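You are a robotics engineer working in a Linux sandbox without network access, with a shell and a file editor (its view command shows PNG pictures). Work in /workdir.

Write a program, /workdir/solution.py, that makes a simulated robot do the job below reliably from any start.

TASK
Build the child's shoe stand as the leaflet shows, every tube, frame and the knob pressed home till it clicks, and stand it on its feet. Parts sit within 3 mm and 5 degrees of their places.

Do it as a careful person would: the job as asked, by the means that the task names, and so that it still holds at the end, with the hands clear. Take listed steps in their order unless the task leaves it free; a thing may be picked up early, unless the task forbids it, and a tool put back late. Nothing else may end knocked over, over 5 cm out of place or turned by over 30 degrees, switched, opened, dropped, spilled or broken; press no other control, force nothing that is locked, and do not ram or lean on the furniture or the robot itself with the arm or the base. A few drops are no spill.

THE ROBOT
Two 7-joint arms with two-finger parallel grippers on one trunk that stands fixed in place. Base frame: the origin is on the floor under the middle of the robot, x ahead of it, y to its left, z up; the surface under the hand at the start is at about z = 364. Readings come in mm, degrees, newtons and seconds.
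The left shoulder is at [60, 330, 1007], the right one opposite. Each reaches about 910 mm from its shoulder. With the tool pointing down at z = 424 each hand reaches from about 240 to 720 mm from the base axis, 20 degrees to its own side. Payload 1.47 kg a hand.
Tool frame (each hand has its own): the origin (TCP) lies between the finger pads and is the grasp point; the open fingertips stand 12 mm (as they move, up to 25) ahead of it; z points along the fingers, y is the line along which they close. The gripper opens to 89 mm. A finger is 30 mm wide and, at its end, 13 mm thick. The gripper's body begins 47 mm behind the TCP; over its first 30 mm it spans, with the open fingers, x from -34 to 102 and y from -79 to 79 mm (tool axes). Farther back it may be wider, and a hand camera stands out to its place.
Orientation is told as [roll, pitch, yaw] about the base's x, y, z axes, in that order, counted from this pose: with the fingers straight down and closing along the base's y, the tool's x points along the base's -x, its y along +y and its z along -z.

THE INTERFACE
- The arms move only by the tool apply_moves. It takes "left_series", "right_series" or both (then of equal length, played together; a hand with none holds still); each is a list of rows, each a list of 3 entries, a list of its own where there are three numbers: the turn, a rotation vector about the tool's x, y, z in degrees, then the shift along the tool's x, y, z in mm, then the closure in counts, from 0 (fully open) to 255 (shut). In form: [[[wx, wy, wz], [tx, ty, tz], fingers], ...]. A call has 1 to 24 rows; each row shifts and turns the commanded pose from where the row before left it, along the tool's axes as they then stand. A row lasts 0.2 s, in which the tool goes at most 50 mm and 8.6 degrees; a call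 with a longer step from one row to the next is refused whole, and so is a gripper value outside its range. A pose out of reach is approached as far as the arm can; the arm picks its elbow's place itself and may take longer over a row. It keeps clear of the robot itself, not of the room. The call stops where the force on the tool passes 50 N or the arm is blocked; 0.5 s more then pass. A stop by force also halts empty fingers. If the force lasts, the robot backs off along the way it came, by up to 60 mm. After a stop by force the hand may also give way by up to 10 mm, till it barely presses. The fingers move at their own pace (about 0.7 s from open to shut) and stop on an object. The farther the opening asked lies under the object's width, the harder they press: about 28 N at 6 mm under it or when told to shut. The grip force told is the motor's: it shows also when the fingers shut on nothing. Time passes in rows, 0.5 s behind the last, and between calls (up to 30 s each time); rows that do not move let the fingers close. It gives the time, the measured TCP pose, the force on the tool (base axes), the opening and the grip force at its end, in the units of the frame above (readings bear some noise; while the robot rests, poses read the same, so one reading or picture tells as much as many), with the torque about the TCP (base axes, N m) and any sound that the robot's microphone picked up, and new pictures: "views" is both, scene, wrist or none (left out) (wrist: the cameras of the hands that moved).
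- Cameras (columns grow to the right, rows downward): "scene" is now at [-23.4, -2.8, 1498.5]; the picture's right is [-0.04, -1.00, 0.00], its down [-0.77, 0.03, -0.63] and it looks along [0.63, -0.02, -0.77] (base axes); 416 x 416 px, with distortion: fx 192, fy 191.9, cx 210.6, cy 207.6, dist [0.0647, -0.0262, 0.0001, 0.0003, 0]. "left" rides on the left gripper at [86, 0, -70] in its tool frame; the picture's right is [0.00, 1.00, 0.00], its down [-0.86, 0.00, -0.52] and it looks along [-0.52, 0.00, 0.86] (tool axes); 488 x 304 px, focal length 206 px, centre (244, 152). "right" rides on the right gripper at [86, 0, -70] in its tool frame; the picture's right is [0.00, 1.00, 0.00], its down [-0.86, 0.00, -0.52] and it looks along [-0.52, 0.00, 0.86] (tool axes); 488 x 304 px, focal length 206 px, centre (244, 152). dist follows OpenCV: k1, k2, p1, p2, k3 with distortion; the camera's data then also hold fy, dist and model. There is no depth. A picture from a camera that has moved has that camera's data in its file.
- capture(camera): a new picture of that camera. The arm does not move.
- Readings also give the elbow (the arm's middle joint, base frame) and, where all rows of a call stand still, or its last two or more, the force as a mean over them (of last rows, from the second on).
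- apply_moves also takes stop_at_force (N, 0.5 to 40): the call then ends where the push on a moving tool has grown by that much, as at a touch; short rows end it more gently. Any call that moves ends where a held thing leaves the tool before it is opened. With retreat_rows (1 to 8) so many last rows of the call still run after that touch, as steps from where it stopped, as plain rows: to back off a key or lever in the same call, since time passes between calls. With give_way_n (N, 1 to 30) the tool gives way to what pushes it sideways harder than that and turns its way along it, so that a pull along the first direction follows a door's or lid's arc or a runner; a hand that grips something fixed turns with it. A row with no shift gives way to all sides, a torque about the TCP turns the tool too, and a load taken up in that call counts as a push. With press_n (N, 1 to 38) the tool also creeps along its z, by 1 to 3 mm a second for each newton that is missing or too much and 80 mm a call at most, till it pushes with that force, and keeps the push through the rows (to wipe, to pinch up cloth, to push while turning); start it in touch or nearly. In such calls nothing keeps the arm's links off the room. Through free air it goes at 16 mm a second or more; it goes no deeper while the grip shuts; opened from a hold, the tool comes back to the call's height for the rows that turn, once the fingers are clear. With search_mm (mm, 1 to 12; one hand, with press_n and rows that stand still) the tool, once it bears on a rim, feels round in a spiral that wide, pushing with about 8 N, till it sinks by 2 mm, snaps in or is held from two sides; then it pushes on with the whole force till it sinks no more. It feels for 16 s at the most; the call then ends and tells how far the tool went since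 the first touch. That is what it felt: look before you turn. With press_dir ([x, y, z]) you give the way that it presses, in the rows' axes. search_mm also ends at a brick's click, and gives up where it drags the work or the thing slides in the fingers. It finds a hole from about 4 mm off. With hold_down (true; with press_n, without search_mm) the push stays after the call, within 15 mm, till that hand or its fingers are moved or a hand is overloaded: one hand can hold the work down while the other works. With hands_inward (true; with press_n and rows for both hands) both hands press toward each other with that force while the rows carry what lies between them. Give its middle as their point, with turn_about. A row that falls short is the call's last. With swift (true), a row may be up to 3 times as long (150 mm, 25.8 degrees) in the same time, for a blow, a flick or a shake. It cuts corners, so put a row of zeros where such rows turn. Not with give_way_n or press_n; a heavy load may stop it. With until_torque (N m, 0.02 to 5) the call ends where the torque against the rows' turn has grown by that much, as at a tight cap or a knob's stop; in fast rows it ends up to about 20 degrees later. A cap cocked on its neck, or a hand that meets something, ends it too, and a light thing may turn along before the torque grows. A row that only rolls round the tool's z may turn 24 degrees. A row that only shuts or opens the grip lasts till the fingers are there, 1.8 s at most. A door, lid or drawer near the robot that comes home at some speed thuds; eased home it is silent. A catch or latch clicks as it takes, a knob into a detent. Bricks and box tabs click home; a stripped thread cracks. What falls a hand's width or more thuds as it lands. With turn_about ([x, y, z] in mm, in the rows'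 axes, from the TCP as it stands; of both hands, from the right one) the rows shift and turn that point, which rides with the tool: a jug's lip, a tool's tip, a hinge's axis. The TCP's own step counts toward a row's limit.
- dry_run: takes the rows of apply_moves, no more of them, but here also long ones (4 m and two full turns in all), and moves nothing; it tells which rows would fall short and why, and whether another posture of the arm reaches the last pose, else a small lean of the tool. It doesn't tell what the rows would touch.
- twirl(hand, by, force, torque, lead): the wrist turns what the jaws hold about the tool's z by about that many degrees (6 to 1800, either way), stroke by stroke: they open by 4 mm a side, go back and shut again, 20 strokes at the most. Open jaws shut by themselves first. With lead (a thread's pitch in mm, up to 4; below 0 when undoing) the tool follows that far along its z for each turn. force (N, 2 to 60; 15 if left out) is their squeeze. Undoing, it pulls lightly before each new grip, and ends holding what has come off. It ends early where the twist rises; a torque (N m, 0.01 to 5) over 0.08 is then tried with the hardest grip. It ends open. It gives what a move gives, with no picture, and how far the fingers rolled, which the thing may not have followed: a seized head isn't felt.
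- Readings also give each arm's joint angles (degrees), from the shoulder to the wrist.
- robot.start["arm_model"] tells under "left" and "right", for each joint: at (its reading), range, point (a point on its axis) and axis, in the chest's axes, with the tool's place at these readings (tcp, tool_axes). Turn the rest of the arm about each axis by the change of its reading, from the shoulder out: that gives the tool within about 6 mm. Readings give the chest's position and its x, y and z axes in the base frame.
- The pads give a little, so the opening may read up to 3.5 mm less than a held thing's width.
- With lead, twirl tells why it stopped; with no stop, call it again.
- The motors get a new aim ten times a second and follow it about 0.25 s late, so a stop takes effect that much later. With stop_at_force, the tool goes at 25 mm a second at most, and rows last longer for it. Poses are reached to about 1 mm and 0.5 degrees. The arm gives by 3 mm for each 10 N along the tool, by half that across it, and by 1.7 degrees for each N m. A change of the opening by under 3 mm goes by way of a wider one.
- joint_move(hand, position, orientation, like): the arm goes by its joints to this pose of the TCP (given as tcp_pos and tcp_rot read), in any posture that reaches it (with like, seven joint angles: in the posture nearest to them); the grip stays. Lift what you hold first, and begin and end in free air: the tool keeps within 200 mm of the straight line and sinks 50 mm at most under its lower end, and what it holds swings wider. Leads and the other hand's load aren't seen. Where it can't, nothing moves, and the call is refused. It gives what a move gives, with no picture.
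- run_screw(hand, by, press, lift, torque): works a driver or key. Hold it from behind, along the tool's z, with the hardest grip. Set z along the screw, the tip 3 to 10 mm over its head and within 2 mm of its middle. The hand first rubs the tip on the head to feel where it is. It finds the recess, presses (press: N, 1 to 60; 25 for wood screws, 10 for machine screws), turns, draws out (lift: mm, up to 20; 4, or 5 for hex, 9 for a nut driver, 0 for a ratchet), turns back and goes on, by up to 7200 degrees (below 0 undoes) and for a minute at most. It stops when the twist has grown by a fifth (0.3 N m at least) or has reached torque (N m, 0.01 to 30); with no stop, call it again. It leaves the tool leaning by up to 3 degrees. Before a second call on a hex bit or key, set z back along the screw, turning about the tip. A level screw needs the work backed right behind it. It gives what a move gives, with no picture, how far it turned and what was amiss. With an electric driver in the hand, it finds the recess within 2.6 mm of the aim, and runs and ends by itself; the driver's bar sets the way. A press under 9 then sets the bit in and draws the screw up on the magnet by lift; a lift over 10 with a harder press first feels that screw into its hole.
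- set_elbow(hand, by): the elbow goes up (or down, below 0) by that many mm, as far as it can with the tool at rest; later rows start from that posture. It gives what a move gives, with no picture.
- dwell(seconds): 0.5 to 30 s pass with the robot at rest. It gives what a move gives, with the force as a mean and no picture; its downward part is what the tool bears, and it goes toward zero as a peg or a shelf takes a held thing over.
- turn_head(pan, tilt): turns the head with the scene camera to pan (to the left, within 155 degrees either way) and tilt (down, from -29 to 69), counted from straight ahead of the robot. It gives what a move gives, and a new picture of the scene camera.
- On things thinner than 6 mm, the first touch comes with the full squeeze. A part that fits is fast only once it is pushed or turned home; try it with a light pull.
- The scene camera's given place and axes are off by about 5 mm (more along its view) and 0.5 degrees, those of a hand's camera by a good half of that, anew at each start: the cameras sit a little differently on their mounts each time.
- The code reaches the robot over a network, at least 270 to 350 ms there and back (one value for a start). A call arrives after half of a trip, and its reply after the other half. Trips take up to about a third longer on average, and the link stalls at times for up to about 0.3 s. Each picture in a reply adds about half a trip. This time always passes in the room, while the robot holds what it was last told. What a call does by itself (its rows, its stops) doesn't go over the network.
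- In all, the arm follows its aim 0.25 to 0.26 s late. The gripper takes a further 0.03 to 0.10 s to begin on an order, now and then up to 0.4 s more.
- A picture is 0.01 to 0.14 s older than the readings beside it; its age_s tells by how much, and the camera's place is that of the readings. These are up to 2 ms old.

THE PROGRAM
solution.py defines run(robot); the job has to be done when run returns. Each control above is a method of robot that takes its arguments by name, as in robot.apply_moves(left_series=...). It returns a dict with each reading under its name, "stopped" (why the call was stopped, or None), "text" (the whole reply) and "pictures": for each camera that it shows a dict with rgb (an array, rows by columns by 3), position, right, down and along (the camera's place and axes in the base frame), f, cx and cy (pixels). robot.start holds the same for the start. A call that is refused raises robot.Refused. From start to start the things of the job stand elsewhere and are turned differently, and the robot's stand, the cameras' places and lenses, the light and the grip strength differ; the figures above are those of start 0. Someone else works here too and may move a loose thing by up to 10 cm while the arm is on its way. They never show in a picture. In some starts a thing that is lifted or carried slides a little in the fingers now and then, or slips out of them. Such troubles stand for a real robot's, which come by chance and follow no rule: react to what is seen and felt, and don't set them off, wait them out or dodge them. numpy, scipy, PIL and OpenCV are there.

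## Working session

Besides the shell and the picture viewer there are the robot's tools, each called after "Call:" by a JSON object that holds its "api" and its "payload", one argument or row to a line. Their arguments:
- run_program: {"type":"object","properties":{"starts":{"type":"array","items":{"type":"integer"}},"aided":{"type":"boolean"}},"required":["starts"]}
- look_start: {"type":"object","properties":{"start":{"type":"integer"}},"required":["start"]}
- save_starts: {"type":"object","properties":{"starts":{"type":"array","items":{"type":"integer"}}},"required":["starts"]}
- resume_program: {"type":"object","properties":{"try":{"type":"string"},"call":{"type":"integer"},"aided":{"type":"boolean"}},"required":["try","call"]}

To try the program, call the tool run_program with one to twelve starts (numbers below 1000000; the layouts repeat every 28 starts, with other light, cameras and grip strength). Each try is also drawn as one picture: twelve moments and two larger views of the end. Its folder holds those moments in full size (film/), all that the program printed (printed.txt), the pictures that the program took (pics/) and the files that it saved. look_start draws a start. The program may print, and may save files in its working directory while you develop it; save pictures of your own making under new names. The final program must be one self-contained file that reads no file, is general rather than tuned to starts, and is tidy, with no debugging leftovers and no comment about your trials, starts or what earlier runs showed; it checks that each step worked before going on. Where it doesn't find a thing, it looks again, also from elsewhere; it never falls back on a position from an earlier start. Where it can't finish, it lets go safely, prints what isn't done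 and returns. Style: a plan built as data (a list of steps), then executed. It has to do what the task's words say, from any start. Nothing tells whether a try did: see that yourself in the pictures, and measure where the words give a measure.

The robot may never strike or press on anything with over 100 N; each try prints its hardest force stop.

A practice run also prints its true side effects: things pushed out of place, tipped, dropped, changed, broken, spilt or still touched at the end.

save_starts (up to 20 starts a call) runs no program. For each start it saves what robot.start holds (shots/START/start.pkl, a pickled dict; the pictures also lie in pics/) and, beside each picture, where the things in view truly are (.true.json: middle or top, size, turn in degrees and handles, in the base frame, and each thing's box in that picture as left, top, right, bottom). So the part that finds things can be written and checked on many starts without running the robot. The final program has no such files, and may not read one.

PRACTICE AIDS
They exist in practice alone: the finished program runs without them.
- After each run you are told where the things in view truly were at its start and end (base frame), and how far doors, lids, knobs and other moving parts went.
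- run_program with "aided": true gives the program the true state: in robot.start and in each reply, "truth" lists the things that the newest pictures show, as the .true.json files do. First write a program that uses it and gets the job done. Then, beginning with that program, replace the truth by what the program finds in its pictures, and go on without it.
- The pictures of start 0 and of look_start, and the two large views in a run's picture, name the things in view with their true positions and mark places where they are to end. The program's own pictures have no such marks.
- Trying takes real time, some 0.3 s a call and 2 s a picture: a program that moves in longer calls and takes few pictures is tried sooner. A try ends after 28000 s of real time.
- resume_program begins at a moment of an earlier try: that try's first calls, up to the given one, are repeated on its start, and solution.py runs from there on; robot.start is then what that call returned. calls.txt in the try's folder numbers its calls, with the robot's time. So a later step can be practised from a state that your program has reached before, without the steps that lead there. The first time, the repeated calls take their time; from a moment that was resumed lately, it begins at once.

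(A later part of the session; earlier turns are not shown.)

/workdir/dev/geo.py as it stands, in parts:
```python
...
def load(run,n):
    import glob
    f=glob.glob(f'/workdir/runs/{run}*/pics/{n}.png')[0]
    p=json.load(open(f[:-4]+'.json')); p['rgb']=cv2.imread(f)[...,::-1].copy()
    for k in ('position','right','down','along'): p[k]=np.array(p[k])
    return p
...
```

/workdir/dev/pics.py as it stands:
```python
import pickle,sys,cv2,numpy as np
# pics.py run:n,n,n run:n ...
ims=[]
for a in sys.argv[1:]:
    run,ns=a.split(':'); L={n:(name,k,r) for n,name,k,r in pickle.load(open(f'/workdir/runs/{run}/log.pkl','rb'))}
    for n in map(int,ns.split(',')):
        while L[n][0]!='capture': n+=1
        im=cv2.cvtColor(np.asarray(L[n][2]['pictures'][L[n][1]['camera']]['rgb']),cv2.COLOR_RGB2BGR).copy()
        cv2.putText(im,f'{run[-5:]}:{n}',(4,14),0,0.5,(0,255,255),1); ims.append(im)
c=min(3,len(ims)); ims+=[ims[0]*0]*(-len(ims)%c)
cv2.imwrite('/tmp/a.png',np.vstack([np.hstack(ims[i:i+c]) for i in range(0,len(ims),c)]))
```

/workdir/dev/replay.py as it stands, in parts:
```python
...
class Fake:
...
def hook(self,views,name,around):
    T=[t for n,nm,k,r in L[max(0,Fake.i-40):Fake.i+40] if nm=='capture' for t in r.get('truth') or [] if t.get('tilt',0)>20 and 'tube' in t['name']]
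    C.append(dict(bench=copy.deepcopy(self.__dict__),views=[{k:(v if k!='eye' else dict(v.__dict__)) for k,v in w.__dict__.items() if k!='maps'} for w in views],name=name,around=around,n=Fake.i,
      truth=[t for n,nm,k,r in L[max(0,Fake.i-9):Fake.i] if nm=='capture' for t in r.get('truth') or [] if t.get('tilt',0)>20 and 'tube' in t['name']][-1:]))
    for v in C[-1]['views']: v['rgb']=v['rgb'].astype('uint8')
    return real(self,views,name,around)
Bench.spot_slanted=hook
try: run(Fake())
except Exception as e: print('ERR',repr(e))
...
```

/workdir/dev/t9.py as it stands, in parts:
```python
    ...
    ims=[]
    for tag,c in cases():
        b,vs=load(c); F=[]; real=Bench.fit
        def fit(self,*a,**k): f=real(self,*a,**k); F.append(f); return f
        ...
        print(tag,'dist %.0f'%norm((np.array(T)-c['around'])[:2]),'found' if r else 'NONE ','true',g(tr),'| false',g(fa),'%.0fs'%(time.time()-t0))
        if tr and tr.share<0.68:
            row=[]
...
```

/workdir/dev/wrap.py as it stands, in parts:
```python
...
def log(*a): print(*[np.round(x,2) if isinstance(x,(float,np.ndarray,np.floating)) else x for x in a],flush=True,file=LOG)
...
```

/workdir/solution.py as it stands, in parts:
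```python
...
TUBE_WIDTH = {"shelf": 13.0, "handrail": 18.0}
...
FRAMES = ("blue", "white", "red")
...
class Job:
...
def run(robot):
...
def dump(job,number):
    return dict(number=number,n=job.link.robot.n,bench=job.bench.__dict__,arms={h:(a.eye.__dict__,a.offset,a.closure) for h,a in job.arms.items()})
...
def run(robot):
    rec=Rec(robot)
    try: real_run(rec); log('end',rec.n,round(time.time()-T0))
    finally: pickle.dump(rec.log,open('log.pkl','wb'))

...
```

View /tmp/a.png

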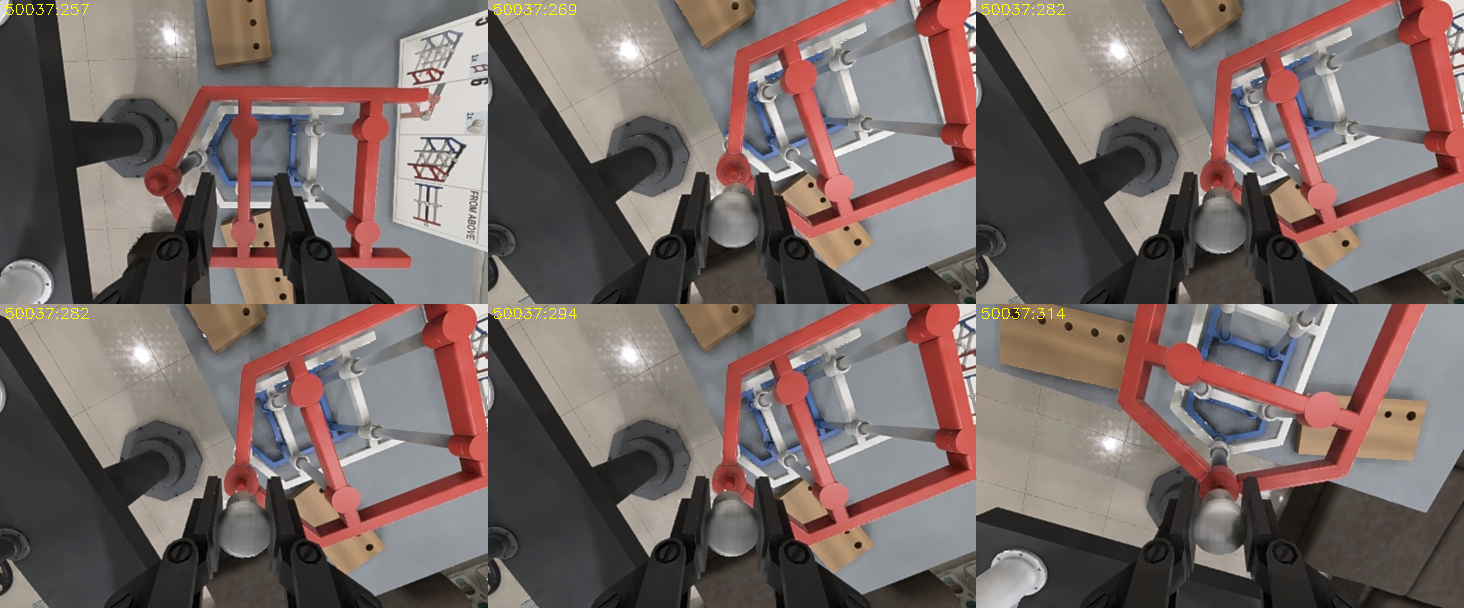

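```bash
cd /workdir; python - <<'E'
import pickle,glob
for r in ['022_start50037','022_start50036','022_start50035','022_start50034']:
    L=pickle.load(open(f'runs/{r}/log.pkl','rb')); print(r); k0=None; c=0
    for n,name,k,x in L:
        if name=='capture' and n>250:
            for t in x['truth']:
                if 'knob' in t['name'] and c<9:
                    red=[u for u in x['truth'] if 'red' in u['name']]
                    print(n,{a:b for a,b in t.items() if a not in('name','box','size')},x.get(k['camera']+'_tcp_pos'),red and (red[0]['centre'],red[0]['yaw'],red[0].get('tilt'))); c+=1
print([t for t in L[-3][3].get('truth',[]) if 'knob' in t['name']])
E
grep -A8 "^== 14" runs/019*/log.txt | grep "took\|press \|search\|regrip" | grep -v "==" | cut -c10-130
```

```text
022_start50037
252 {'centre': [609.0, -235.0, 782.0], 'yaw': 84.0, 'tilt': 0, 'foot_top_z': [767.0, 797.0]} None ([642.0, -19.0, 1059.0], 178.0, 0)
257 {'centre': [609.0, -235.0, 782.0], 'yaw': 84.0, 'tilt': 0, 'foot_top_z': [767.0, 797.0]} None ([642.0, -19.0, 1037.0], 177.0, 0)
260 {'centre': [609.0, -235.0, 782.0], 'yaw': 84.0, 'tilt': 0, 'foot_top_z': [767.0, 797.0]} None ([642.0, -19.0, 1037.0], 177.0, 0)
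269 {'centre': [529.0, -17.0, 1097.0], 'yaw': 137.0, 'tilt': 7, 'foot_top_z': [1080.0, 1114.0]} None ([642.0, -19.0, 1037.0], 177.0, 0)
282 {'centre': [531.0, -17.0, 1099.0], 'yaw': 137.0, 'tilt': 3, 'foot_top_z': [1083.0, 1114.0]} None ([639.0, -21.0, 1037.0], 178.0, 0)
294 {'centre': [527.0, -20.0, 1100.0], 'yaw': 135.0, 'tilt': 5, 'foot_top_z': [1083.0, 1116.0]} None ([636.0, -21.0, 1037.0], 179.0, 0)
304 {'centre': [523.0, -21.0, 1101.0], 'yaw': 133.0, 'tilt': 5, 'foot_top_z': [1084.0, 1117.0]} None ([633.0, -24.0, 1037.0], 180.0, 0)
314 {'centre': [522.0, -26.0, 1078.0], 'yaw': 87.0, 'tilt': 2, 'foot_top_z': [1063.0, 1094.0]} None ([631.0, -25.0, 1037.0], -179.0, 0)
318 {'centre': [522.0, -26.0, 1107.0], 'yaw': 87.0, 'tilt': 8, 'foot_top_z': [1089.0, 1124.0]} None ([631.0, -25.0, 1037.0], -179.0, 0)
022_start50036
254 {'centre': [601.0, -360.0, 782.0], 'yaw': -34.0, 'tilt': 0, 'foot_top_z': [767.0, 797.0]} None ([843.0, -315.0, 829.0], -101.0, 0)
256 {'centre': [601.0, -360.0, 782.0], 'yaw': -34.0, 'tilt': 0, 'foot_top_z': [767.0, 797.0]} None ([649.0, -3.0, 1057.0], 179.0, 1)
261 {'centre': [601.0, -360.0, 782.0], 'yaw': -34.0, 'tilt': 0, 'foot_top_z': [767.0, 797.0]} None ([650.0, -3.0, 1037.0], 179.0, 0)
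264 {'centre': [601.0, -360.0, 782.0], 'yaw': -34.0, 'tilt': 0, 'foot_top_z': [767.0, 797.0]} None ([650.0, -3.0, 1037.0], 179.0, 0)
271 {'centre': [539.0, -3.0, 1098.0], 'yaw': 3.0, 'tilt': 0, 'foot_top_z': [1083.0, 1113.0]} None ([650.0, -3.0, 1037.0], 179.0, 0)
280 {'centre': [540.0, -2.0, 1055.0], 'yaw': 14.0, 'tilt': 0, 'foot_top_z': [1040.0, 1070.0]} None ([650.0, -3.0, 1037.0], 179.0, 0)
284 {'centre': [540.0, -2.0, 1055.0], 'yaw': 14.0, 'tilt': 0, 'foot_top_z': [1040.0, 1070.0]} None ([650.0, -3.0, 1037.0], 179.0, 0)
293 {'centre': [987.0, -9.0, 975.0], 'yaw': 93.0, 'tilt': 90, 'foot_top_z': [958.0, 992.0]} None ([968.0, -10.0, 865.0], 83.0, 90)
300 {'centre': [982.0, -10.0, 975.0], 'yaw': 100.0, 'tilt': 90, 'foot_top_z': [958.0, 992.0]} None ([963.0, -14.0, 865.0], 89.0, 90)
022_start50035
252 {'centre': [620.0, -452.0, 782.0], 'yaw': -12.0, 'tilt': 0, 'foot_top_z': [767.0, 797.0]} None ([842.0, -299.0, 755.0], -88.0, 0)
255 {'centre': [620.0, -452.0, 782.0], 'yaw': -12.0, 'tilt': 0, 'foot_top_z': [767.0, 797.0]} None ([842.0, -299.0, 755.0], -88.0, 0)
260 {'centre': [620.0, -452.0, 782.0], 'yaw': -12.0, 'tilt': 0, 'foot_top_z': [767.0, 797.0]} None ([841.0, -298.0, 830.0], -88.0, 0)
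262 {'centre': [620.0, -452.0, 782.0], 'yaw': -12.0, 'tilt': 0, 'foot_top_z': [767.0, 797.0]} None ([649.0, -41.0, 1058.0], 180.0, 1)
267 {'centre': [620.0, -452.0, 782.0], 'yaw': -12.0, 'tilt': 0, 'foot_top_z': [767.0, 797.0]} None ([648.0, -39.0, 1037.0], 180.0, 0)
270 {'centre': [620.0, -452.0, 782.0], 'yaw': -12.0, 'tilt': 0, 'foot_top_z': [767.0, 797.0]} None ([648.0, -39.0, 1037.0], 180.0, 0)
278 {'centre': [535.0, -39.0, 1096.0], 'yaw': 30.0, 'tilt': 0, 'foot_top_z': [1081.0, 1112.0]} None ([648.0, -39.0, 1037.0], 180.0, 0)
281 {'centre': [207.0, 234.0, 12.0], 'yaw': -69.0, 'tilt': 79, 'foot_top_z': [-10.0, 34.0]} None ([648.0, -39.0, 1037.0], 180.0, 0)
287 {'centre': [207.0, 234.0, 12.0], 'yaw': -69.0, 'tilt': 79, 'foot_top_z': [-10.0, 34.0]} None ([648.0, -39.0, 1037.0], 180.0, 0)
022_start50034
253 {'centre': [592.0, -375.0, 782.0], 'yaw': 142.0, 'tilt': 0, 'foot_top_z': [767.0, 797.0]} None ([632.0, -130.0, 1166.0], -154.0, 8)
256 {'centre': [592.0, -375.0, 782.0], 'yaw': 142.0, 'tilt': 0, 'foot_top_z': [767.0, 797.0]} None ([663.0, -24.0, 1056.0], 173.0, 3)
261 {'centre': [592.0, -375.0, 782.0], 'yaw': 142.0, 'tilt': 0, 'foot_top_z': [767.0, 797.0]} None ([658.0, -21.0, 1037.0], 173.0, 0)
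264 {'centre': [592.0, -375.0, 782.0], 'yaw': 142.0, 'tilt': 0, 'foot_top_z': [767.0, 797.0]} None ([658.0, -21.0, 1037.0], 173.0, 0)
272 {'centre': [736.0, -244.0, 755.0], 'yaw': -169.0, 'tilt': 180, 'foot_top_z': [740.0, 770.0]} None ([658.0, -21.0, 1037.0], 173.0, 0)
278 {'centre': [736.0, -244.0, 755.0], 'yaw': -169.0, 'tilt': 180, 'foot_top_z': [740.0, 770.0]} None ([658.0, -21.0, 1037.0], 173.0, 0)
281 {'centre': [736.0, -244.0, 755.0], 'yaw': -169.0, 'tilt': 180, 'foot_top_z': [740.0, 770.0]} None ([658.0, -21.0, 1037.0], 173.0, 0)
284 {'centre': [736.0, -244.0, 755.0], 'yaw': -169.0, 'tilt': 180, 'foot_top_z': [740.0, 770.0]} None ([658.0, -21.0, 1037.0], 173.0, 0)
287 {'centre': [736.0, -244.0, 755.0], 'yaw': -169.0, 'tilt': 180, 'foot_top_z': [740.0, 770.0]} None ([658.0, -21.0, 1037.0], 173.0, 0)
[{'name': 'hanging knob', 'centre': [736.0, -244.0, 755.0], 'size': [28.0, 28.0, 30.0], 'yaw': -169.0, 'tilt': 180, 'foot_top_z': [740.0, 770.0]}]
start1009/log.txt-  took knob 26.8 [-1.13 -1.15 -1.39  0.04  0.   -0.12]
start1009/log.txt-  press 10 [0.07 0.3  1.16] [ 0.   0.8 -0.3] 26.8 1
start1010/log.txt-  took knob 27.2 [ 0.1  -0.65 -0.18 -0.07  0.2   0.19]
start1010/log.txt-  press 10 [0.4  0.71 0.05] [-0.2  1.1  0.9] 27.2 1
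start1011/log.txt-  took knob 27.8 [ 0.28  0.51 -1.28 -0.4  -0.2  -0.01]
start1011/log.txt-  press 10 [ 0.43 -0.25  2.09] [-0.5 -0.3  0.7] 27.8 1
start1013/log.txt-  took knob 26.8 [-0.32 -0.33 -0.09  0.1   0.1   0.28]
start1013/log.txt-  press 10 [0.32 0.12 0.04] [-0.6  0.1 -0.4] 26.8 1
start1014/log.txt-  took knob 26.9 [-1.85 -0.01 -1.72  0.32  0.   -0.07]
start1014/log.txt-  press 10 [-0.86 -0.01  0.11] [-0.6 -0.8  0.2] 26.9 1
start1016/log.txt-  took knob 27.1 [-0.89 -0.97 -1.16 -0.24  0.    0.12]
start1016/log.txt-  press 10 [1.21 1.07 0.53] [-0.5  0.   0.5] 27.1 1
start1017/log.txt-  took knob 26.5 [-0.85  0.64 -0.58  0.02  0.   -0.06]
start1017/log.txt-  press 10 [-0.04 -0.11 -0.79] [-0.5 -0.2  0.9] 26.5 1
start50028/log.txt-  took knob 27.9 [-0.86  0.71 -1.88 -0.36  0.   -0.12]
start50028/log.txt-  press 10 [ 0.35 -0.69 12.25] [0.2 0.  1.5] 26.8 0
start50028/log.txt-  search [-3.25  2.41  1.45] [ 0.  -0.3  1.6] 0 ouch: [-3.1, 3.7, -10.6]
start700048/log.txt-  took knob 27.5 [-0.65 -0.45 -0.74  0.23  0.    0.19]
start700048/log.txt-  press 10 [-0.35 -0.62  0.67] [ 0.  -0.5  0.5] 27.5 1
```

```bash
cd /workdir; cp solution.py bak/sol_022.py; python - <<'E'
s=open('dev/replay.py').read()
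s=s.replace("if t.get('tilt',0)>20 and 'tube' in t['name']][-1:]","if (t.get('tilt',0)>20 and 'tube' in t['name'] and name in TUBE_WIDTH) or (name in t['name'] and name in FRAMES)][-1:]")
s=s.replace("try: run(Fake())","""PF=Job.plan_frame; PP=plan_pickup; D=[]
def pf(self,colour,goal):
    if colour in self.bench.astray:
        D.append(('frame',copy.deepcopy(self.bench.__dict__),colour,goal))
        if len(sys.argv)>3 and colour!='white' or tag.endswith('50021'): raise KeyError('stop')
    return PF(self,colour,goal)
Job.plan_frame=pf
def plan_pickup(*a): D.append(('tube',*a)); return PP(*a)
try: run(Fake())""")
s+="pickle.dump(D,open(f'/workdir/cases/{tag}.plan','wb'))\n"
open('dev/replay.py','w').write(s)
E
for r in runs/022_start5002[12469] runs/022_start5003[23]; do echo $r; done | OMP_NUM_THREADS=1 OPENBLAS_NUM_THREADS=1 xargs -P 2 -I{} python dev/replay.py /workdir/bak/sol_022.py /workdir/{} x | grep -v "^The shoe"; python dev/pics.py 022_start50021:150,160 022_start50033:249 022_start50032:209 022_start50026:322 022_start50029:270
```

```text
022_start50022 1
ERR KeyError('stop')
022_start50021 2
022_start50024 6
022_start50026 5
ERR KeyError('stop')
022_start50029 11
ERR KeyError('stop')
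022_start50032 12
ERR KeyError('stop')
022_start50033 1
```

View /tmp/a.png

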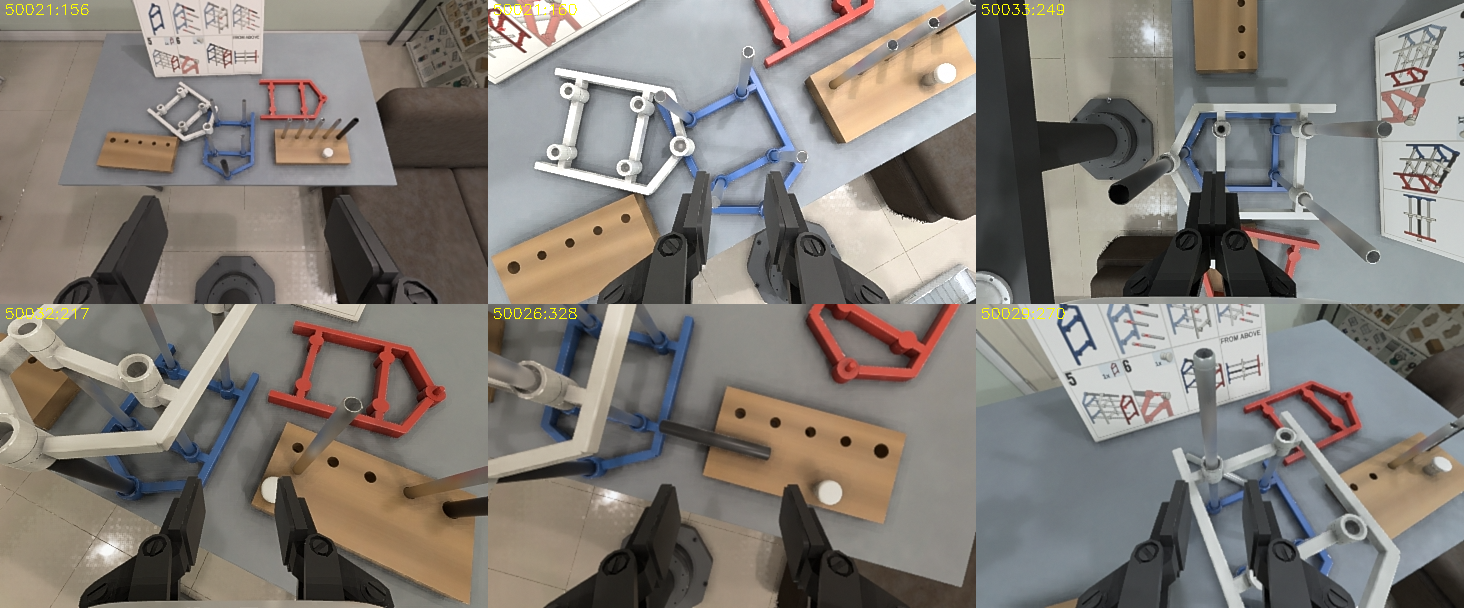

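```bash
cd /workdir; sed -i "s/for tag,c in cases():/for tag,c in cases(sys.argv[1]):/; s/if tr and tr.share<0.68:/if tr and tr.share<0.8:/; s/b,vs=load(c); F=\[\]; real=Bench.fit/b,vs=load(c); F=[]; real=Bench.fit\n        if c['name'] in FRAMES: continue/" dev/t9.py; python dev/t9.py '022*' 2>&1 | cut -c1-150; python dev/pics.py 022_start50032:212,217,220,227,230,233
```

```text
50022:245 dist 88 found true 215 0.93 [ 562 -121  746] | false 68 0.33 [ 557 -240  813] 4s
50024:269 dist 275 NONE  true -- | false 85 0.42 [520 -72 759] 4s
50024:278 dist 273 NONE  true -- | false 123 0.43 [ 518 -243  898] 4s
50024:287 dist 394 NONE  true -- | false 109 0.42 [ 957 -262  746] 4s
50024:297 dist 90 found true 122 0.85 [543  64 755] | false 135 0.45 [495 -59 911] 4s
50024:322 dist 9 found true 250 0.99 [762 164 747] | false 131 0.58 [776 102 745] 4s
50026:210 dist 79 found true 154 0.89 [ 743 -128  746] | false 78 0.47 [ 800 -111  748] 4s
50026:334 dist 31 found true 293 0.95 [ 617 -158  773] | false 114 0.46 [ 560 -287  766] 4s
50026:352 dist 2 found true 245 0.94 [ 617 -159  773] | false 164 0.42 [ 585 -187  912] 4s
50026:368 dist 1 found true 239 0.93 [ 617 -159  773] | false 165 0.44 [ 584 -187  910] 4s
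50026:385 dist 1 found true 239 0.91 [ 617 -158  773] | false 129 0.32 [ 588 -183  905] 4s
50029:201 dist 184 found true -- | false 131 0.78 [ 624 -254  954] 4s
50029:220 dist 317 NONE  true -- | false 92 0.36 [ 548 -214  990] 4s
50029:229 dist 286 NONE  true -- | false 107 0.45 [ 518 -180  748] 4s
50029:238 dist 464 NONE  true -- | false 144 0.51 [ 581 -539  735] 4s
50029:248 dist 223 NONE  true -- | false 115 0.42 [ 904 -225  790] 4s
50029:257 dist 428 NONE  true -- | false 170 0.36 [ 752 -388  906] 4s
50029:267 dist 183 NONE  true -- | false 92 0.53 [512 -84 790] 4s
50029:277 dist 34 found true 162 0.99 [790  21 746] | false 84 0.37 [790 -95 912] 4s
50029:287 dist 0 found true 153 0.98 [790  21 747] | false 87 0.39 [777 -94 902] 4s
50029:298 dist 0 found true 159 1.00 [790  21 746] | false 84 0.35 [662 -88 899] 4s
50032:223 dist 645 NONE  true -- | false 75 0.48 [ 546 -214  821] 4s
50032:232 dist 617 NONE  true -- | false 126 0.46 [509 -47 901] 4s
50032:242 dist 621 NONE  true -- | false 173 0.49 [519  19 911] 5s
50032:252 dist 836 NONE  true -- | false 117 0.49 [ 840 -202  750] 4s
50032:261 dist 665 NONE  true -- | false 79 0.50 [ 517 -394  750] 4s
50032:271 dist 838 NONE  true -- | false 91 0.44 [874   5 858] 4s
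50032:281 dist 872 NONE  true -- | false 98 0.44 [ 880 -341  926] 4s
50032:291 dist 676 NONE  true -- | false 186 0.62 [529 201 959] 4s
50032:300 dist 880 NONE  true -- | false 69 0.45 [673 398 750] 4s
50032:309 dist 770 NONE  true -- | false 69 0.24 [570 481 757] 4s
50032:319 dist 955 NONE  true -- | false 55 0.31 [695 385 763] 3s
Traceback (most recent call last):
  File "/workdir/dev/t9.py", line 32, in <module>
    ims+=[ims[0]*0]*(len(ims)%2); cv2.imwrite('/tmp/a.png',np.vstack([np.hstack(ims[i:i+2]) for i in range(0,len(ims),2)])[...,::-1])
          ~~~^^^
IndexError: list index out of range
```

View /tmp/a.png

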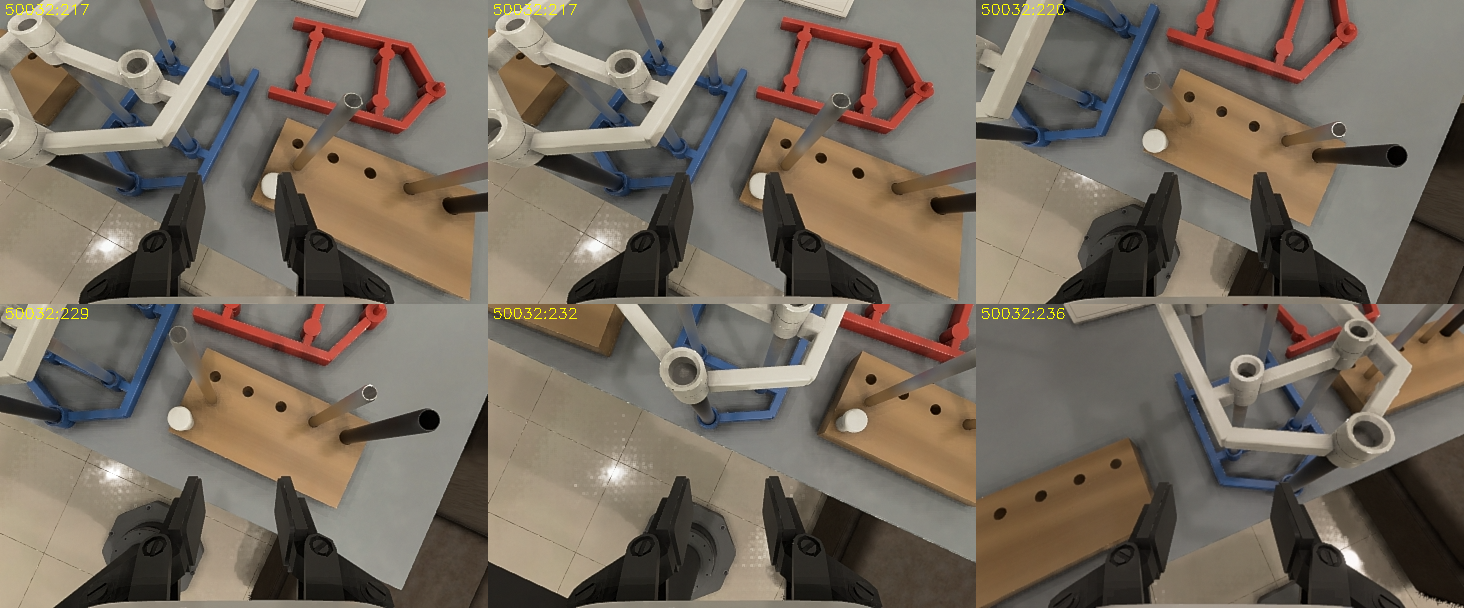

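```bash
cd /workdir && wc -l src/*.py && cat src/a_core.py src/b_parts.py
```

```text
  125 src/a_core.py
   79 src/b_parts.py
  255 src/c_vision.py
  272 src/d_plan.py
  160 src/e_arm.py
  260 src/f_bench.py
  663 src/g_job.py
 1814 total
"""Builds the child's shoe stand and stands it on its feet.

The stand is built lying down, apex toward the robot, between the two parts boards:
blue frame, five tubes, white frame, five tubes, red frame, knob. It is then raised
by its handrail. Lengths are in mm, angles in degrees, poses are 4 x 4 matrices.
"""
import contextlib
import itertools

import cv2
import numpy as np
from scipy.spatial.transform import Rotation


class Trouble(Exception):
    """A step did not work."""


class NoHold(Trouble):
    """A hand did not get what it reached for."""


class Missing(Trouble):
    """A thing is nowhere to be seen."""


# ------------------------------------------------------------------ geometry

def rigid(rotation=None, place=(0, 0, 0)):
    pose = np.eye(4)
    if rotation is not None:
        pose[:3, :3] = rotation
    pose[:3, 3] = place
    return pose


def turn(vector):
    return Rotation.from_rotvec(np.asarray(vector, float), degrees=True).as_matrix()


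def turn_of(rotation):
    return Rotation.from_matrix(rotation[:3, :3]).as_rotvec(degrees=True)


def flat(x, y, z, yaw):
    return rigid(turn([0, 0, yaw]), [x, y, z])


def shifted(pose, x=0.0, y=0.0, z=0.0):
    return rigid(None, [x, y, z]) @ pose


def inv(pose):
    return rigid(pose[:3, :3].T, -pose[:3, :3].T @ pose[:3, 3])


def apply(pose, points):
    return np.asarray(points, float) @ pose[:3, :3].T + pose[:3, 3]


def norm(vector):
    return float(np.linalg.norm(vector))


def unit(vectors):
    return vectors / np.maximum(np.linalg.norm(vectors, axis=-1, keepdims=True), 1e-9)


def across(vectors, axes):
    """The parts of the vectors that are square to the axes."""
    return vectors - (vectors * axes).sum(-1, keepdims=True) * axes


def wrap(angle):
    return (angle + 180) % 360 - 180


def heading(vector):
    return float(np.degrees(np.arctan2(vector[1], vector[0])))


def yaw_of(pose):
    return wrap(heading(pose[:3, 1]) - 90)


def lean_of(pose):
    return float(np.degrees(np.arccos(np.clip(pose[2, 2], -1, 1))))


def gap(a, b):
    """Distance and angle between two poses."""
    return norm(a[:3, 3] - b[:3, 3]), norm(turn_of(inv(a) @ b))


def blend(a, b, share):
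    return rigid(a[:3, :3] @ turn(share * turn_of(inv(a) @ b)),
                 a[:3, 3] + share * (b[:3, 3] - a[:3, 3]))


def between(poses, step, angle):
    """The way through the poses in short steps, without the first pose."""
    way = []
    for a, b in zip(poses, poses[1:]):
        distance, turned = gap(a, b)
        count = max(1, int(np.ceil(max(distance / step, turned / angle))))
        way += [blend(a, b, (i + 1) / count) for i in range(count)]
    return way


def tool_at(place, azimuth, tilt):
    """Fingers tilted from straight down toward the azimuth, the camera on top."""
    a, t = np.radians([azimuth, tilt])
    x = np.array([np.cos(t) * np.cos(a), np.cos(t) * np.sin(a), np.sin(t)])
    z = np.array([np.sin(t) * np.cos(a), np.sin(t) * np.sin(a), -np.cos(t)])
    return rigid(np.array([x, np.cross(z, x), z]).T, place)


TOOL_ZERO = np.diag([-1.0, 1.0, -1.0])
MOUNT = rigid(np.array([[0, 1, 0], [-0.855, 0, -0.5186], [-0.5186, 0, 0.855]]).T, [86, 0, -70])


def tool_looking(target, distance, azimuth, tilt):
    """The tool pose whose camera has the target in the middle of its picture."""
    tool = tool_at([0, 0, 0], azimuth, tilt)
    return shifted(tool, *(np.asarray(target, float) - apply(tool @ MOUNT, [0, 0, distance])))


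# ------------------------------------------------------------------ the parts
# A frame's own axes: x from the feet to the apex, z up from its underside.
# A tube's own axes: z along it from its lower end.

NAMES = {"blue": "the blue frame", "white": "the white frame", "red": "the red frame", "knob": "the knob",
         "left": "the left board", "right": "the right board", "shelf": "a shelf tube", "handrail": "a handrail tube"}
TABLE_GUESS = 740.0
SOCKETS = np.array([[-80, 48], [-80, -48], [35, 48], [35, -48], [110, 0]], float)
APEX = 4
FOOT, KNEE, RAIL, BAR = -125.0, 70.0, 78.0, 11.6
TUBE_LENGTH, SOCKET_DEPTH = 140.0, 12.0
TUBE_WIDTH = {"shelf": 13.0, "handrail": 18.0}
BAR_HEIGHT = {"blue": 13.0, "white": 13.0, "red": 17.5}
BOSS_HEIGHT = {"blue": 20.0, "white": 30.0, "red": 18.0}
LEVEL = {"blue": 0.0, "white": 136.0, "red": 282.0, "knob": 300.0}
BOARD_HEIGHT, HOLE_PITCH, HOLE_ROW, HOLE_FLOOR = 27.0, 47.0, 30.0, 5.0
KNOB_HEIGHT, KNOB_WIDTH = 30.0, 27.5
STAND_LENGTH = 300.0
BARS = [((FOOT, s * RAIL), (KNEE + 2, s * RAIL)) for s in (1, -1)] \
    + [((KNEE, s * RAIL), (110, 0)) for s in (1, -1)] \
    + [((u, -RAIL), (u, RAIL)) for u in (-80, 35)]


def bar(a, b, width, low, high):
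    a, b = np.array(a, float), np.array(b, float)
    side = np.array([a[1] - b[1], b[0] - a[0]]) * width / 2 / norm(b - a)
    return np.array([[*q, z] for z in (low, high) for q in (a + side, b + side, b - side, a - side)])


def drum(middle, radius, low, high, corners=24):
    angles = np.arange(corners) * 2 * np.pi / corners
    return np.array([[middle[0] + radius * np.cos(a), middle[1] + radius * np.sin(a), z]
                     for z in (low, high) for a in angles])


class Shape:
    """Convex pieces: those whose outline is traced, and those that only hide edges."""

    def __init__(self, colour, traced, hiding=(), top=0.0, lying=np.eye(4), blur=1.0):
        self.colour, self.traced, self.hiding, self.top = colour, list(traced), list(hiding), top
        self.pieces = self.traced + self.hiding
        self.lying = lying      # its own axes as it lies on the origin
        self.blur = blur        # by how many pixels its edges may seem off


def frame_shape(colour):
    high, boss = BAR_HEIGHT[colour], BOSS_HEIGHT[colour]
    radii = [12.0] * 4 + [14.5]
    if colour == "white":       # only its top faces stand out from the table
        return Shape(colour, [bar(a, b, BAR, high, high) for a, b in BARS]
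                     + [drum(s, r, boss - 0.5, boss - 0.5) for s, r in zip(SOCKETS, radii)],
                     [drum(s, r - 0.6, 0, boss - 1) for s, r in zip(SOCKETS, radii)], high)
    peg = [drum(SOCKETS[APEX], 4.5, boss, boss + 11)] if colour == "red" else []
    return Shape(colour, [bar(a, b, BAR, 0.5, high) for a, b in BARS]
                 + [drum(s, r, 0.5, boss - 0.5) for s, r in zip(SOCKETS, radii)], peg, high)


SHAPES = {colour: frame_shape(colour) for colour in BAR_HEIGHT}
SHAPES["board"] = Shape("wood", [bar((-119.8, 0), (119.8, 0), 119.6, 0.5, BOARD_HEIGHT - 0.5)],
                        top=BOARD_HEIGHT)
SHAPES["knob"] = Shape("pale", [drum((0, 0), 13.6, KNOB_HEIGHT - 0.4, KNOB_HEIGHT - 0.4, 36)], top=KNOB_HEIGHT)
SHAPES.update({name: Shape(colour, [drum((0, 0), TUBE_WIDTH[name] * share, 0, TUBE_LENGTH, 16)], top=TUBE_WIDTH[name] / 2,
                           lying=rigid(turn([0, 90, 0]), [-TUBE_LENGTH / 2, 0, TUBE_WIDTH[name] / 2]), blur=2.0)
               for name, colour, share in (("shelf", "bright", 0.42), ("handrail", "dark", 0.5))})


def finger_pieces(opening):
    """The fingers and their links in the tool frame, with some margin."""
    pieces = []
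    for side in (1, -1):
        inner = max(opening / 2 - 2, 0)
        tip = 26 - 11 * (opening / 89) ** 2
        for boxes in ([(17, inner, inner + 13, tip), (18, inner, inner + 22, -20)],
                      [(20, inner, inner + 27, -17), (22, inner * 0.6, inner * 0.6 + 62, -52)]):
            pieces.append(np.array([[x, side * y, z] for half, near, far, z in boxes
                                    for x in (half, -half) for y in (near, far)]))
    return pieces
```

```bash
cd /workdir && cat src/c_vision.py
```

```text
# ------------------------------------------------------------------ vision

class View:
    """One picture, with its camera's geometry."""

    def __init__(self, picture, eye, opening=None):
        self.eye = eye
        self.rgb = np.asarray(picture["rgb"], np.float32)
        self.height, self.width = self.rgb.shape[:2]
        self.given = rigid(np.array([picture[k] for k in ("right", "down", "along")], float).T,
                           picture["position"])
        self.focal = np.array([picture["f"], picture.get("fy", picture["f"])], float)
        self.centre = np.array([picture["cx"], picture["cy"]], float) - 0.5
        self.dist = np.array(picture.get("dist", [0, 0]), float)[:2]
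        self.opening = opening
        self.maps = {}

    @property
    def camera(self):
        return self.given @ self.eye.error

    @property
    def tool(self):
        return self.given @ inv(MOUNT)

    def project(self, points, camera=None):
        local = apply(inv(self.camera if camera is None else camera), points)
        xy = local[..., :2] / np.maximum(local[..., 2:], 5.0)
        r2 = np.minimum((xy ** 2).sum(-1, keepdims=True), 2.5)
        return np.clip(xy * (1 + self.dist[0] * r2 + self.dist[1] * r2 ** 2) * self.focal
                       + self.centre, -4000, 4000)

    def inside(self, pixels, margin=2):
        return ((pixels >= margin) & (pixels <= [self.width - 1 - margin, self.height - 1 - margin])).all(-1)

    def sample(self, image, pixels):
        pixels = np.asarray(pixels, np.float32)
        grid = pixels.reshape(-1, pixels.shape[-2], 2)
        values = cv2.remap(image, grid[..., 0], grid[..., 1], cv2.INTER_CUBIC, borderMode=cv2.BORDER_REPLICATE)
        return values.reshape(pixels.shape[:-1] + image.shape[2:])

    def mask(self, pieces, scale=1):
        """Where the convex pieces (base frame) lie in the picture."""
        mask = np.zeros((self.height * scale, self.width * scale), np.uint8)
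        for piece in pieces:
            hull = cv2.convexHull(self.project(piece).astype(np.float32))[:, 0]
            cv2.fillConvexPoly(mask, np.round(((hull + 0.5) * scale - 0.5) * 16).astype(np.int32), 1, shift=4)
        return mask

    def hidden(self, blockers=()):
        fingers = [] if self.opening is None else [apply(self.tool, p) for p in finger_pieces(self.opening)]
        return cv2.dilate(self.mask(fingers + list(blockers)), np.ones((5, 5), np.uint8)).astype(np.float32)

    def table_colour(self):
        """The commonest colour where the table top is expected."""
        grid = np.array([[x, y, TABLE_GUESS] for x in range(560, 960, 10) for y in range(-450, 450, 10)])
        pixels = self.project(grid)
        pixels = pixels[self.inside(pixels) & (self.sample(self.hidden(), pixels) < 0.5)]
        if len(pixels) < 100:
            pixels = np.array([[u, v] for u in range(0, self.width, 8) for v in range(0, self.height // 2, 8)])
        colours = self.sample(self.rgb, pixels) + 1
        colour = np.median(colours, 0)
        for _ in range(4):
            off = np.log(np.maximum(colours, 1) / colour)
            apart = np.ptp(off, axis=1) + 0.15 * abs(off.mean(1))
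            colour = np.median(colours[apart <= np.percentile(apart, 40)], 0)
        return np.maximum(colour, 5).astype(np.float32)

    def map(self, colour):
        """How strongly each pixel has this colour, the table counting as neutral."""
        if not self.maps:
            table = self.table_colour()
            if self.eye.tint is None:
                self.eye.tint = table / table.mean()
            r, g, b = cv2.split(cv2.GaussianBlur(self.rgb, (0, 0), 0.6) / (self.eye.tint * table.mean()))
            grey = (r + g + b) / 3
            self.maps = {"blue": b - r, "red": r - 2 * g + b, "wood": g - b, "grey": grey,
                         "white": grey, "pale": b, "bright": np.minimum(r, np.minimum(g, b)),
                         "dark": 1 - np.maximum(r, np.maximum(g, b))}
        return self.maps[colour]


class Eye:
    """What is learnt about one camera: how it sits on its mount, and its colour cast."""

    def __init__(self):
        self.error = np.eye(4)
        self.tint = None


def nudge(six):
    return rigid(turn(six[3:]), six[:3])


def plan_view(view, colour, z, box, cell, blockers):
    """The colour map seen from straight above on the plane z, and where it is valid."""
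    x, y = np.meshgrid(np.arange(box[0], box[1], cell), np.arange(box[2], box[3], cell))
    pixels = view.project(np.stack([x, y, np.full_like(x, z)], -1))
    valid = view.inside(pixels) & (view.sample(view.hidden(blockers), pixels) < 0.5)
    return view.sample(view.map(colour), pixels), valid


def longest_run(flags, values):
    ends = np.flatnonzero(np.diff(np.r_[0, flags, 0])).reshape(-1, 2)
    if not len(ends):
        raise Trouble("the table was not found")
    first, last = max(ends, key=lambda run: run[1] - run[0])
    return float(values[first]), float(values[last - 1])


def table_limits(view, z, middle, things):
    """The table's front edge and the leaflet's foot (x), and the sides of both (y)."""
    x, y = np.meshgrid(np.arange(380, 1200, 4.0), middle + np.arange(-700, 701, 4.0))
    pixels = view.project(np.stack([x, y, np.full_like(x, z)], -1))
    off = np.log(np.maximum(view.sample(view.rgb, pixels), 1) / view.table_colour())
    apart = np.ptp(off, axis=2) + 0.35 * abs(off.mean(2))
    apart[view.sample(view.hidden(things), pixels) > 0.5] = 0
    apart[~view.inside(pixels)] = 1
    x, y = x[0], y[:, 0]
    near, far = longest_run(np.percentile(apart[abs(y - middle) < 170], 35, axis=0) < 0.085, x)
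    sides = longest_run(np.percentile(apart[:, (x > near) & (x < far)], 35, axis=1) < 0.085, y)
    behind = np.median(apart[:, (x > far) & (x < far + 80)], axis=1) > 0.085
    return near, far, sides, longest_run(behind & (y > sides[0] + 30) & (y < sides[1] - 30), y)


def search(view, name, z, box=(420, 1100, -750, 750), count=3, blockers=()):
    """Rough poses (score, pose) of a part that lies flat on the plane z, the best first."""
    shape, cell = SHAPES[name], 2.0 if name == "knob" else 4.0
    half = 13 if name == "knob" else 42
    pad = half * cell
    wide = (box[0] - pad, box[1] + pad, box[2] - pad, box[3] + pad)
    image, valid = plan_view(view, shape.colour, z + shape.top, wide, cell, blockers)
    if name in ("white", "knob", "shelf"):
        image = np.clip(image - 1, 0, 0.5)
    else:
        image = np.clip(image, 0, 0.25 if name == "board" else 0.5)
    image = (image * valid).astype(np.float32)
    found = []
    for yaw in [0] if name == "knob" else range(-180, 180 if name in BAR_HEIGHT else 0, 5):
        fine = np.zeros(((2 * half + 1) * 4,) * 2, np.uint8)
        for piece in shape.traced:
            corners = (apply(flat(0, 0, 0, yaw) @ shape.lying, piece)[:, :2] / cell + half + 0.5) * 4
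            cv2.fillConvexPoly(fine, cv2.convexHull(np.round(corners - 0.5).astype(np.int32)), 255)
        body = cv2.resize(fine, (2 * half + 1,) * 2, interpolation=cv2.INTER_AREA).astype(np.float32) / 255
        around = cv2.dilate((body > 0.5).astype(np.uint8), np.ones((11, 11), np.uint8)) * (body < 0.05)
        kernel = (body / body.sum() - around / around.sum()).astype(np.float32)
        score = cv2.matchTemplate(image, kernel, cv2.TM_CCORR)
        for _ in range(2):
            _, best, _, (i, j) = cv2.minMaxLoc(score)
            found.append((best, flat(box[0] + i * cell, box[2] + j * cell, z, yaw)))
            cv2.circle(score, (i, j), int(half * 0.7), -1.0, -1)
    distinct = []
    for score, pose in sorted(found, key=lambda item: -item[0]):
        if all(gap(pose, other)[0] > half * cell * 0.5 or (name in BAR_HEIGHT and gap(pose, other)[1] > 25)
               for _, other in distinct):
            distinct.append((score, pose))
    return [(score, pose @ shape.lying) for score, pose in distinct[:count]]


def outline(view, shape, pose, hidden):
    """Points of the shape's outline (own axes) that the view should show, with their normals."""
    points, normals = [], []
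    for piece in shape.traced:
        pixels = view.project(apply(pose, piece))
        hull = cv2.convexHull(pixels.astype(np.float32), returnPoints=False)[:, 0]
        middle = pixels[hull].mean(0)
        for a, b in zip(hull, np.roll(hull, -1)):
            edge = pixels[b] - pixels[a]
            if norm(edge) > 0.3:
                normal = np.array([edge[1], -edge[0]]) / norm(edge)
                count = int(np.clip(norm(edge) / 2.5, 1, 150))
                shares = (np.arange(count)[:, None] + 0.5) / count
                points.append(piece[a] + shares * (piece[b] - piece[a]))
                normals.append(np.tile(normal * np.sign(normal @ (pixels[a] - middle)), (count, 1)))
    if not points:
        return np.zeros((0, 3)), np.zeros((0, 2))
    points, normals = np.vstack(points), np.vstack(normals)
    pixels = view.project(apply(pose, points))
    keep = view.inside(pixels, 5) & (view.sample(hidden, pixels) < 0.5)
    keep &= apply(inv(view.camera) @ pose, points)[:, 2] > 25
    own = view.mask([apply(pose, piece) for piece in shape.pieces], 3)
    for out in (1.0, 2.5, 4.0):
        cells = np.clip(((pixels + out * normals + 0.5) * 3).astype(int), 0, [own.shape[1] - 1, own.shape[0] - 1])
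        keep &= own[cells[:, 1], cells[:, 0]] == 0
    return points[keep], normals[keep]


class Trace:
    """The edges found in a view near a shape's expected outline."""

    def __init__(self, view, shape, pose, hidden, span):
        points, normals = outline(view, shape, pose, hidden)
        self.view, self.expected = view, len(points)
        self.points, self.normals, self.pixels = points[:0], normals[:0], normals[:0]
        if len(points) < 8:
            return
        pixels = view.project(apply(pose, points))
        offsets = np.arange(-span - 1, span + 1.01, 0.25)
        profile = view.sample(view.map(shape.colour), pixels[:, None] + normals[:, None] * offsets[None, :, None])
        drop, offsets = profile[:, :-6] - profile[:, 6:], offsets[3:-3]
        best = (drop * (1 - 0.3 * (offsets / (span + 1)) ** 2)).argmax(1)
        inner, rows = np.clip(best, 1, len(offsets) - 2), np.arange(len(best))
        a, b, c = drop[rows, inner - 1], drop[rows, inner], drop[rows, inner + 1]
        at = offsets[inner] + np.clip(0.125 * (a - c) / np.minimum(a - 2 * b + c, -1e-9), -0.4, 0.4)
        keep = (best == inner) & (b > max(0.25 * np.percentile(b, 70), 0.025))
        self.points, self.normals = points[keep], normals[keep]
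        self.pixels = (pixels + normals * at[:, None])[keep]

    def errors(self, pose, camera=None):
        return ((self.view.project(apply(pose, self.points), camera) - self.pixels) * self.normals).sum(1)


def solve(errors, spread, rounds=3):
    """Robust least squares for parameters that are expected within their spread of zero."""
    spread = np.asarray(spread, float)
    x = np.zeros(len(spread))
    first = errors(x)
    slopes = np.array([(errors(step) - first) / 0.01 for step in 0.01 * np.eye(len(x))]).T
    for _ in range(rounds * 2):
        now = first + slopes @ x
        weight = 1 / (1 + (now / max(0.5, 2 * np.median(abs(now)))) ** 2)
        x = -np.linalg.solve(slopes.T @ (slopes * weight[:, None]) + np.diag(2 / spread ** 2),
                             slopes.T @ (first * weight))
    return x


FLAT = (30, 30, 1e-3, 1e-3, 1e-3, 10)
ROUND = (30, 30, 1e-3, 1e-3, 1e-3, 1e-3)
FREE = (20, 20, 20, 8, 8, 8)


class Fit:
    """A shape's pose refined on the edges in one or more views."""

    def __init__(self, views, name, pose, freedom=FLAT, blockers=(), spans=(7, 5, 3, 2)):
        shape = SHAPES[name]
        hidden = [view.hidden(blockers) for view in views]
        self.count = self.share = 0
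        for span in spans:
            self.pose = pose
            self.traces = [Trace(view, shape, pose, mask, span) for view, mask in zip(views, hidden)]
            if sum(len(trace.points) for trace in self.traces) < 12:
                return
            pose = pose @ nudge(solve(lambda x: self.errors(self.pose @ nudge(x)), freedom))
        self.pose = pose
        self.count = int((abs(self.errors(pose)) < shape.blur).sum())
        self.share = self.count / sum(trace.expected for trace in self.traces)

    def errors(self, pose):
        return np.concatenate([trace.errors(pose) for trace in self.traces])

    def good(self, count, share=0.55):
        return self.count >= count and self.share >= share
```

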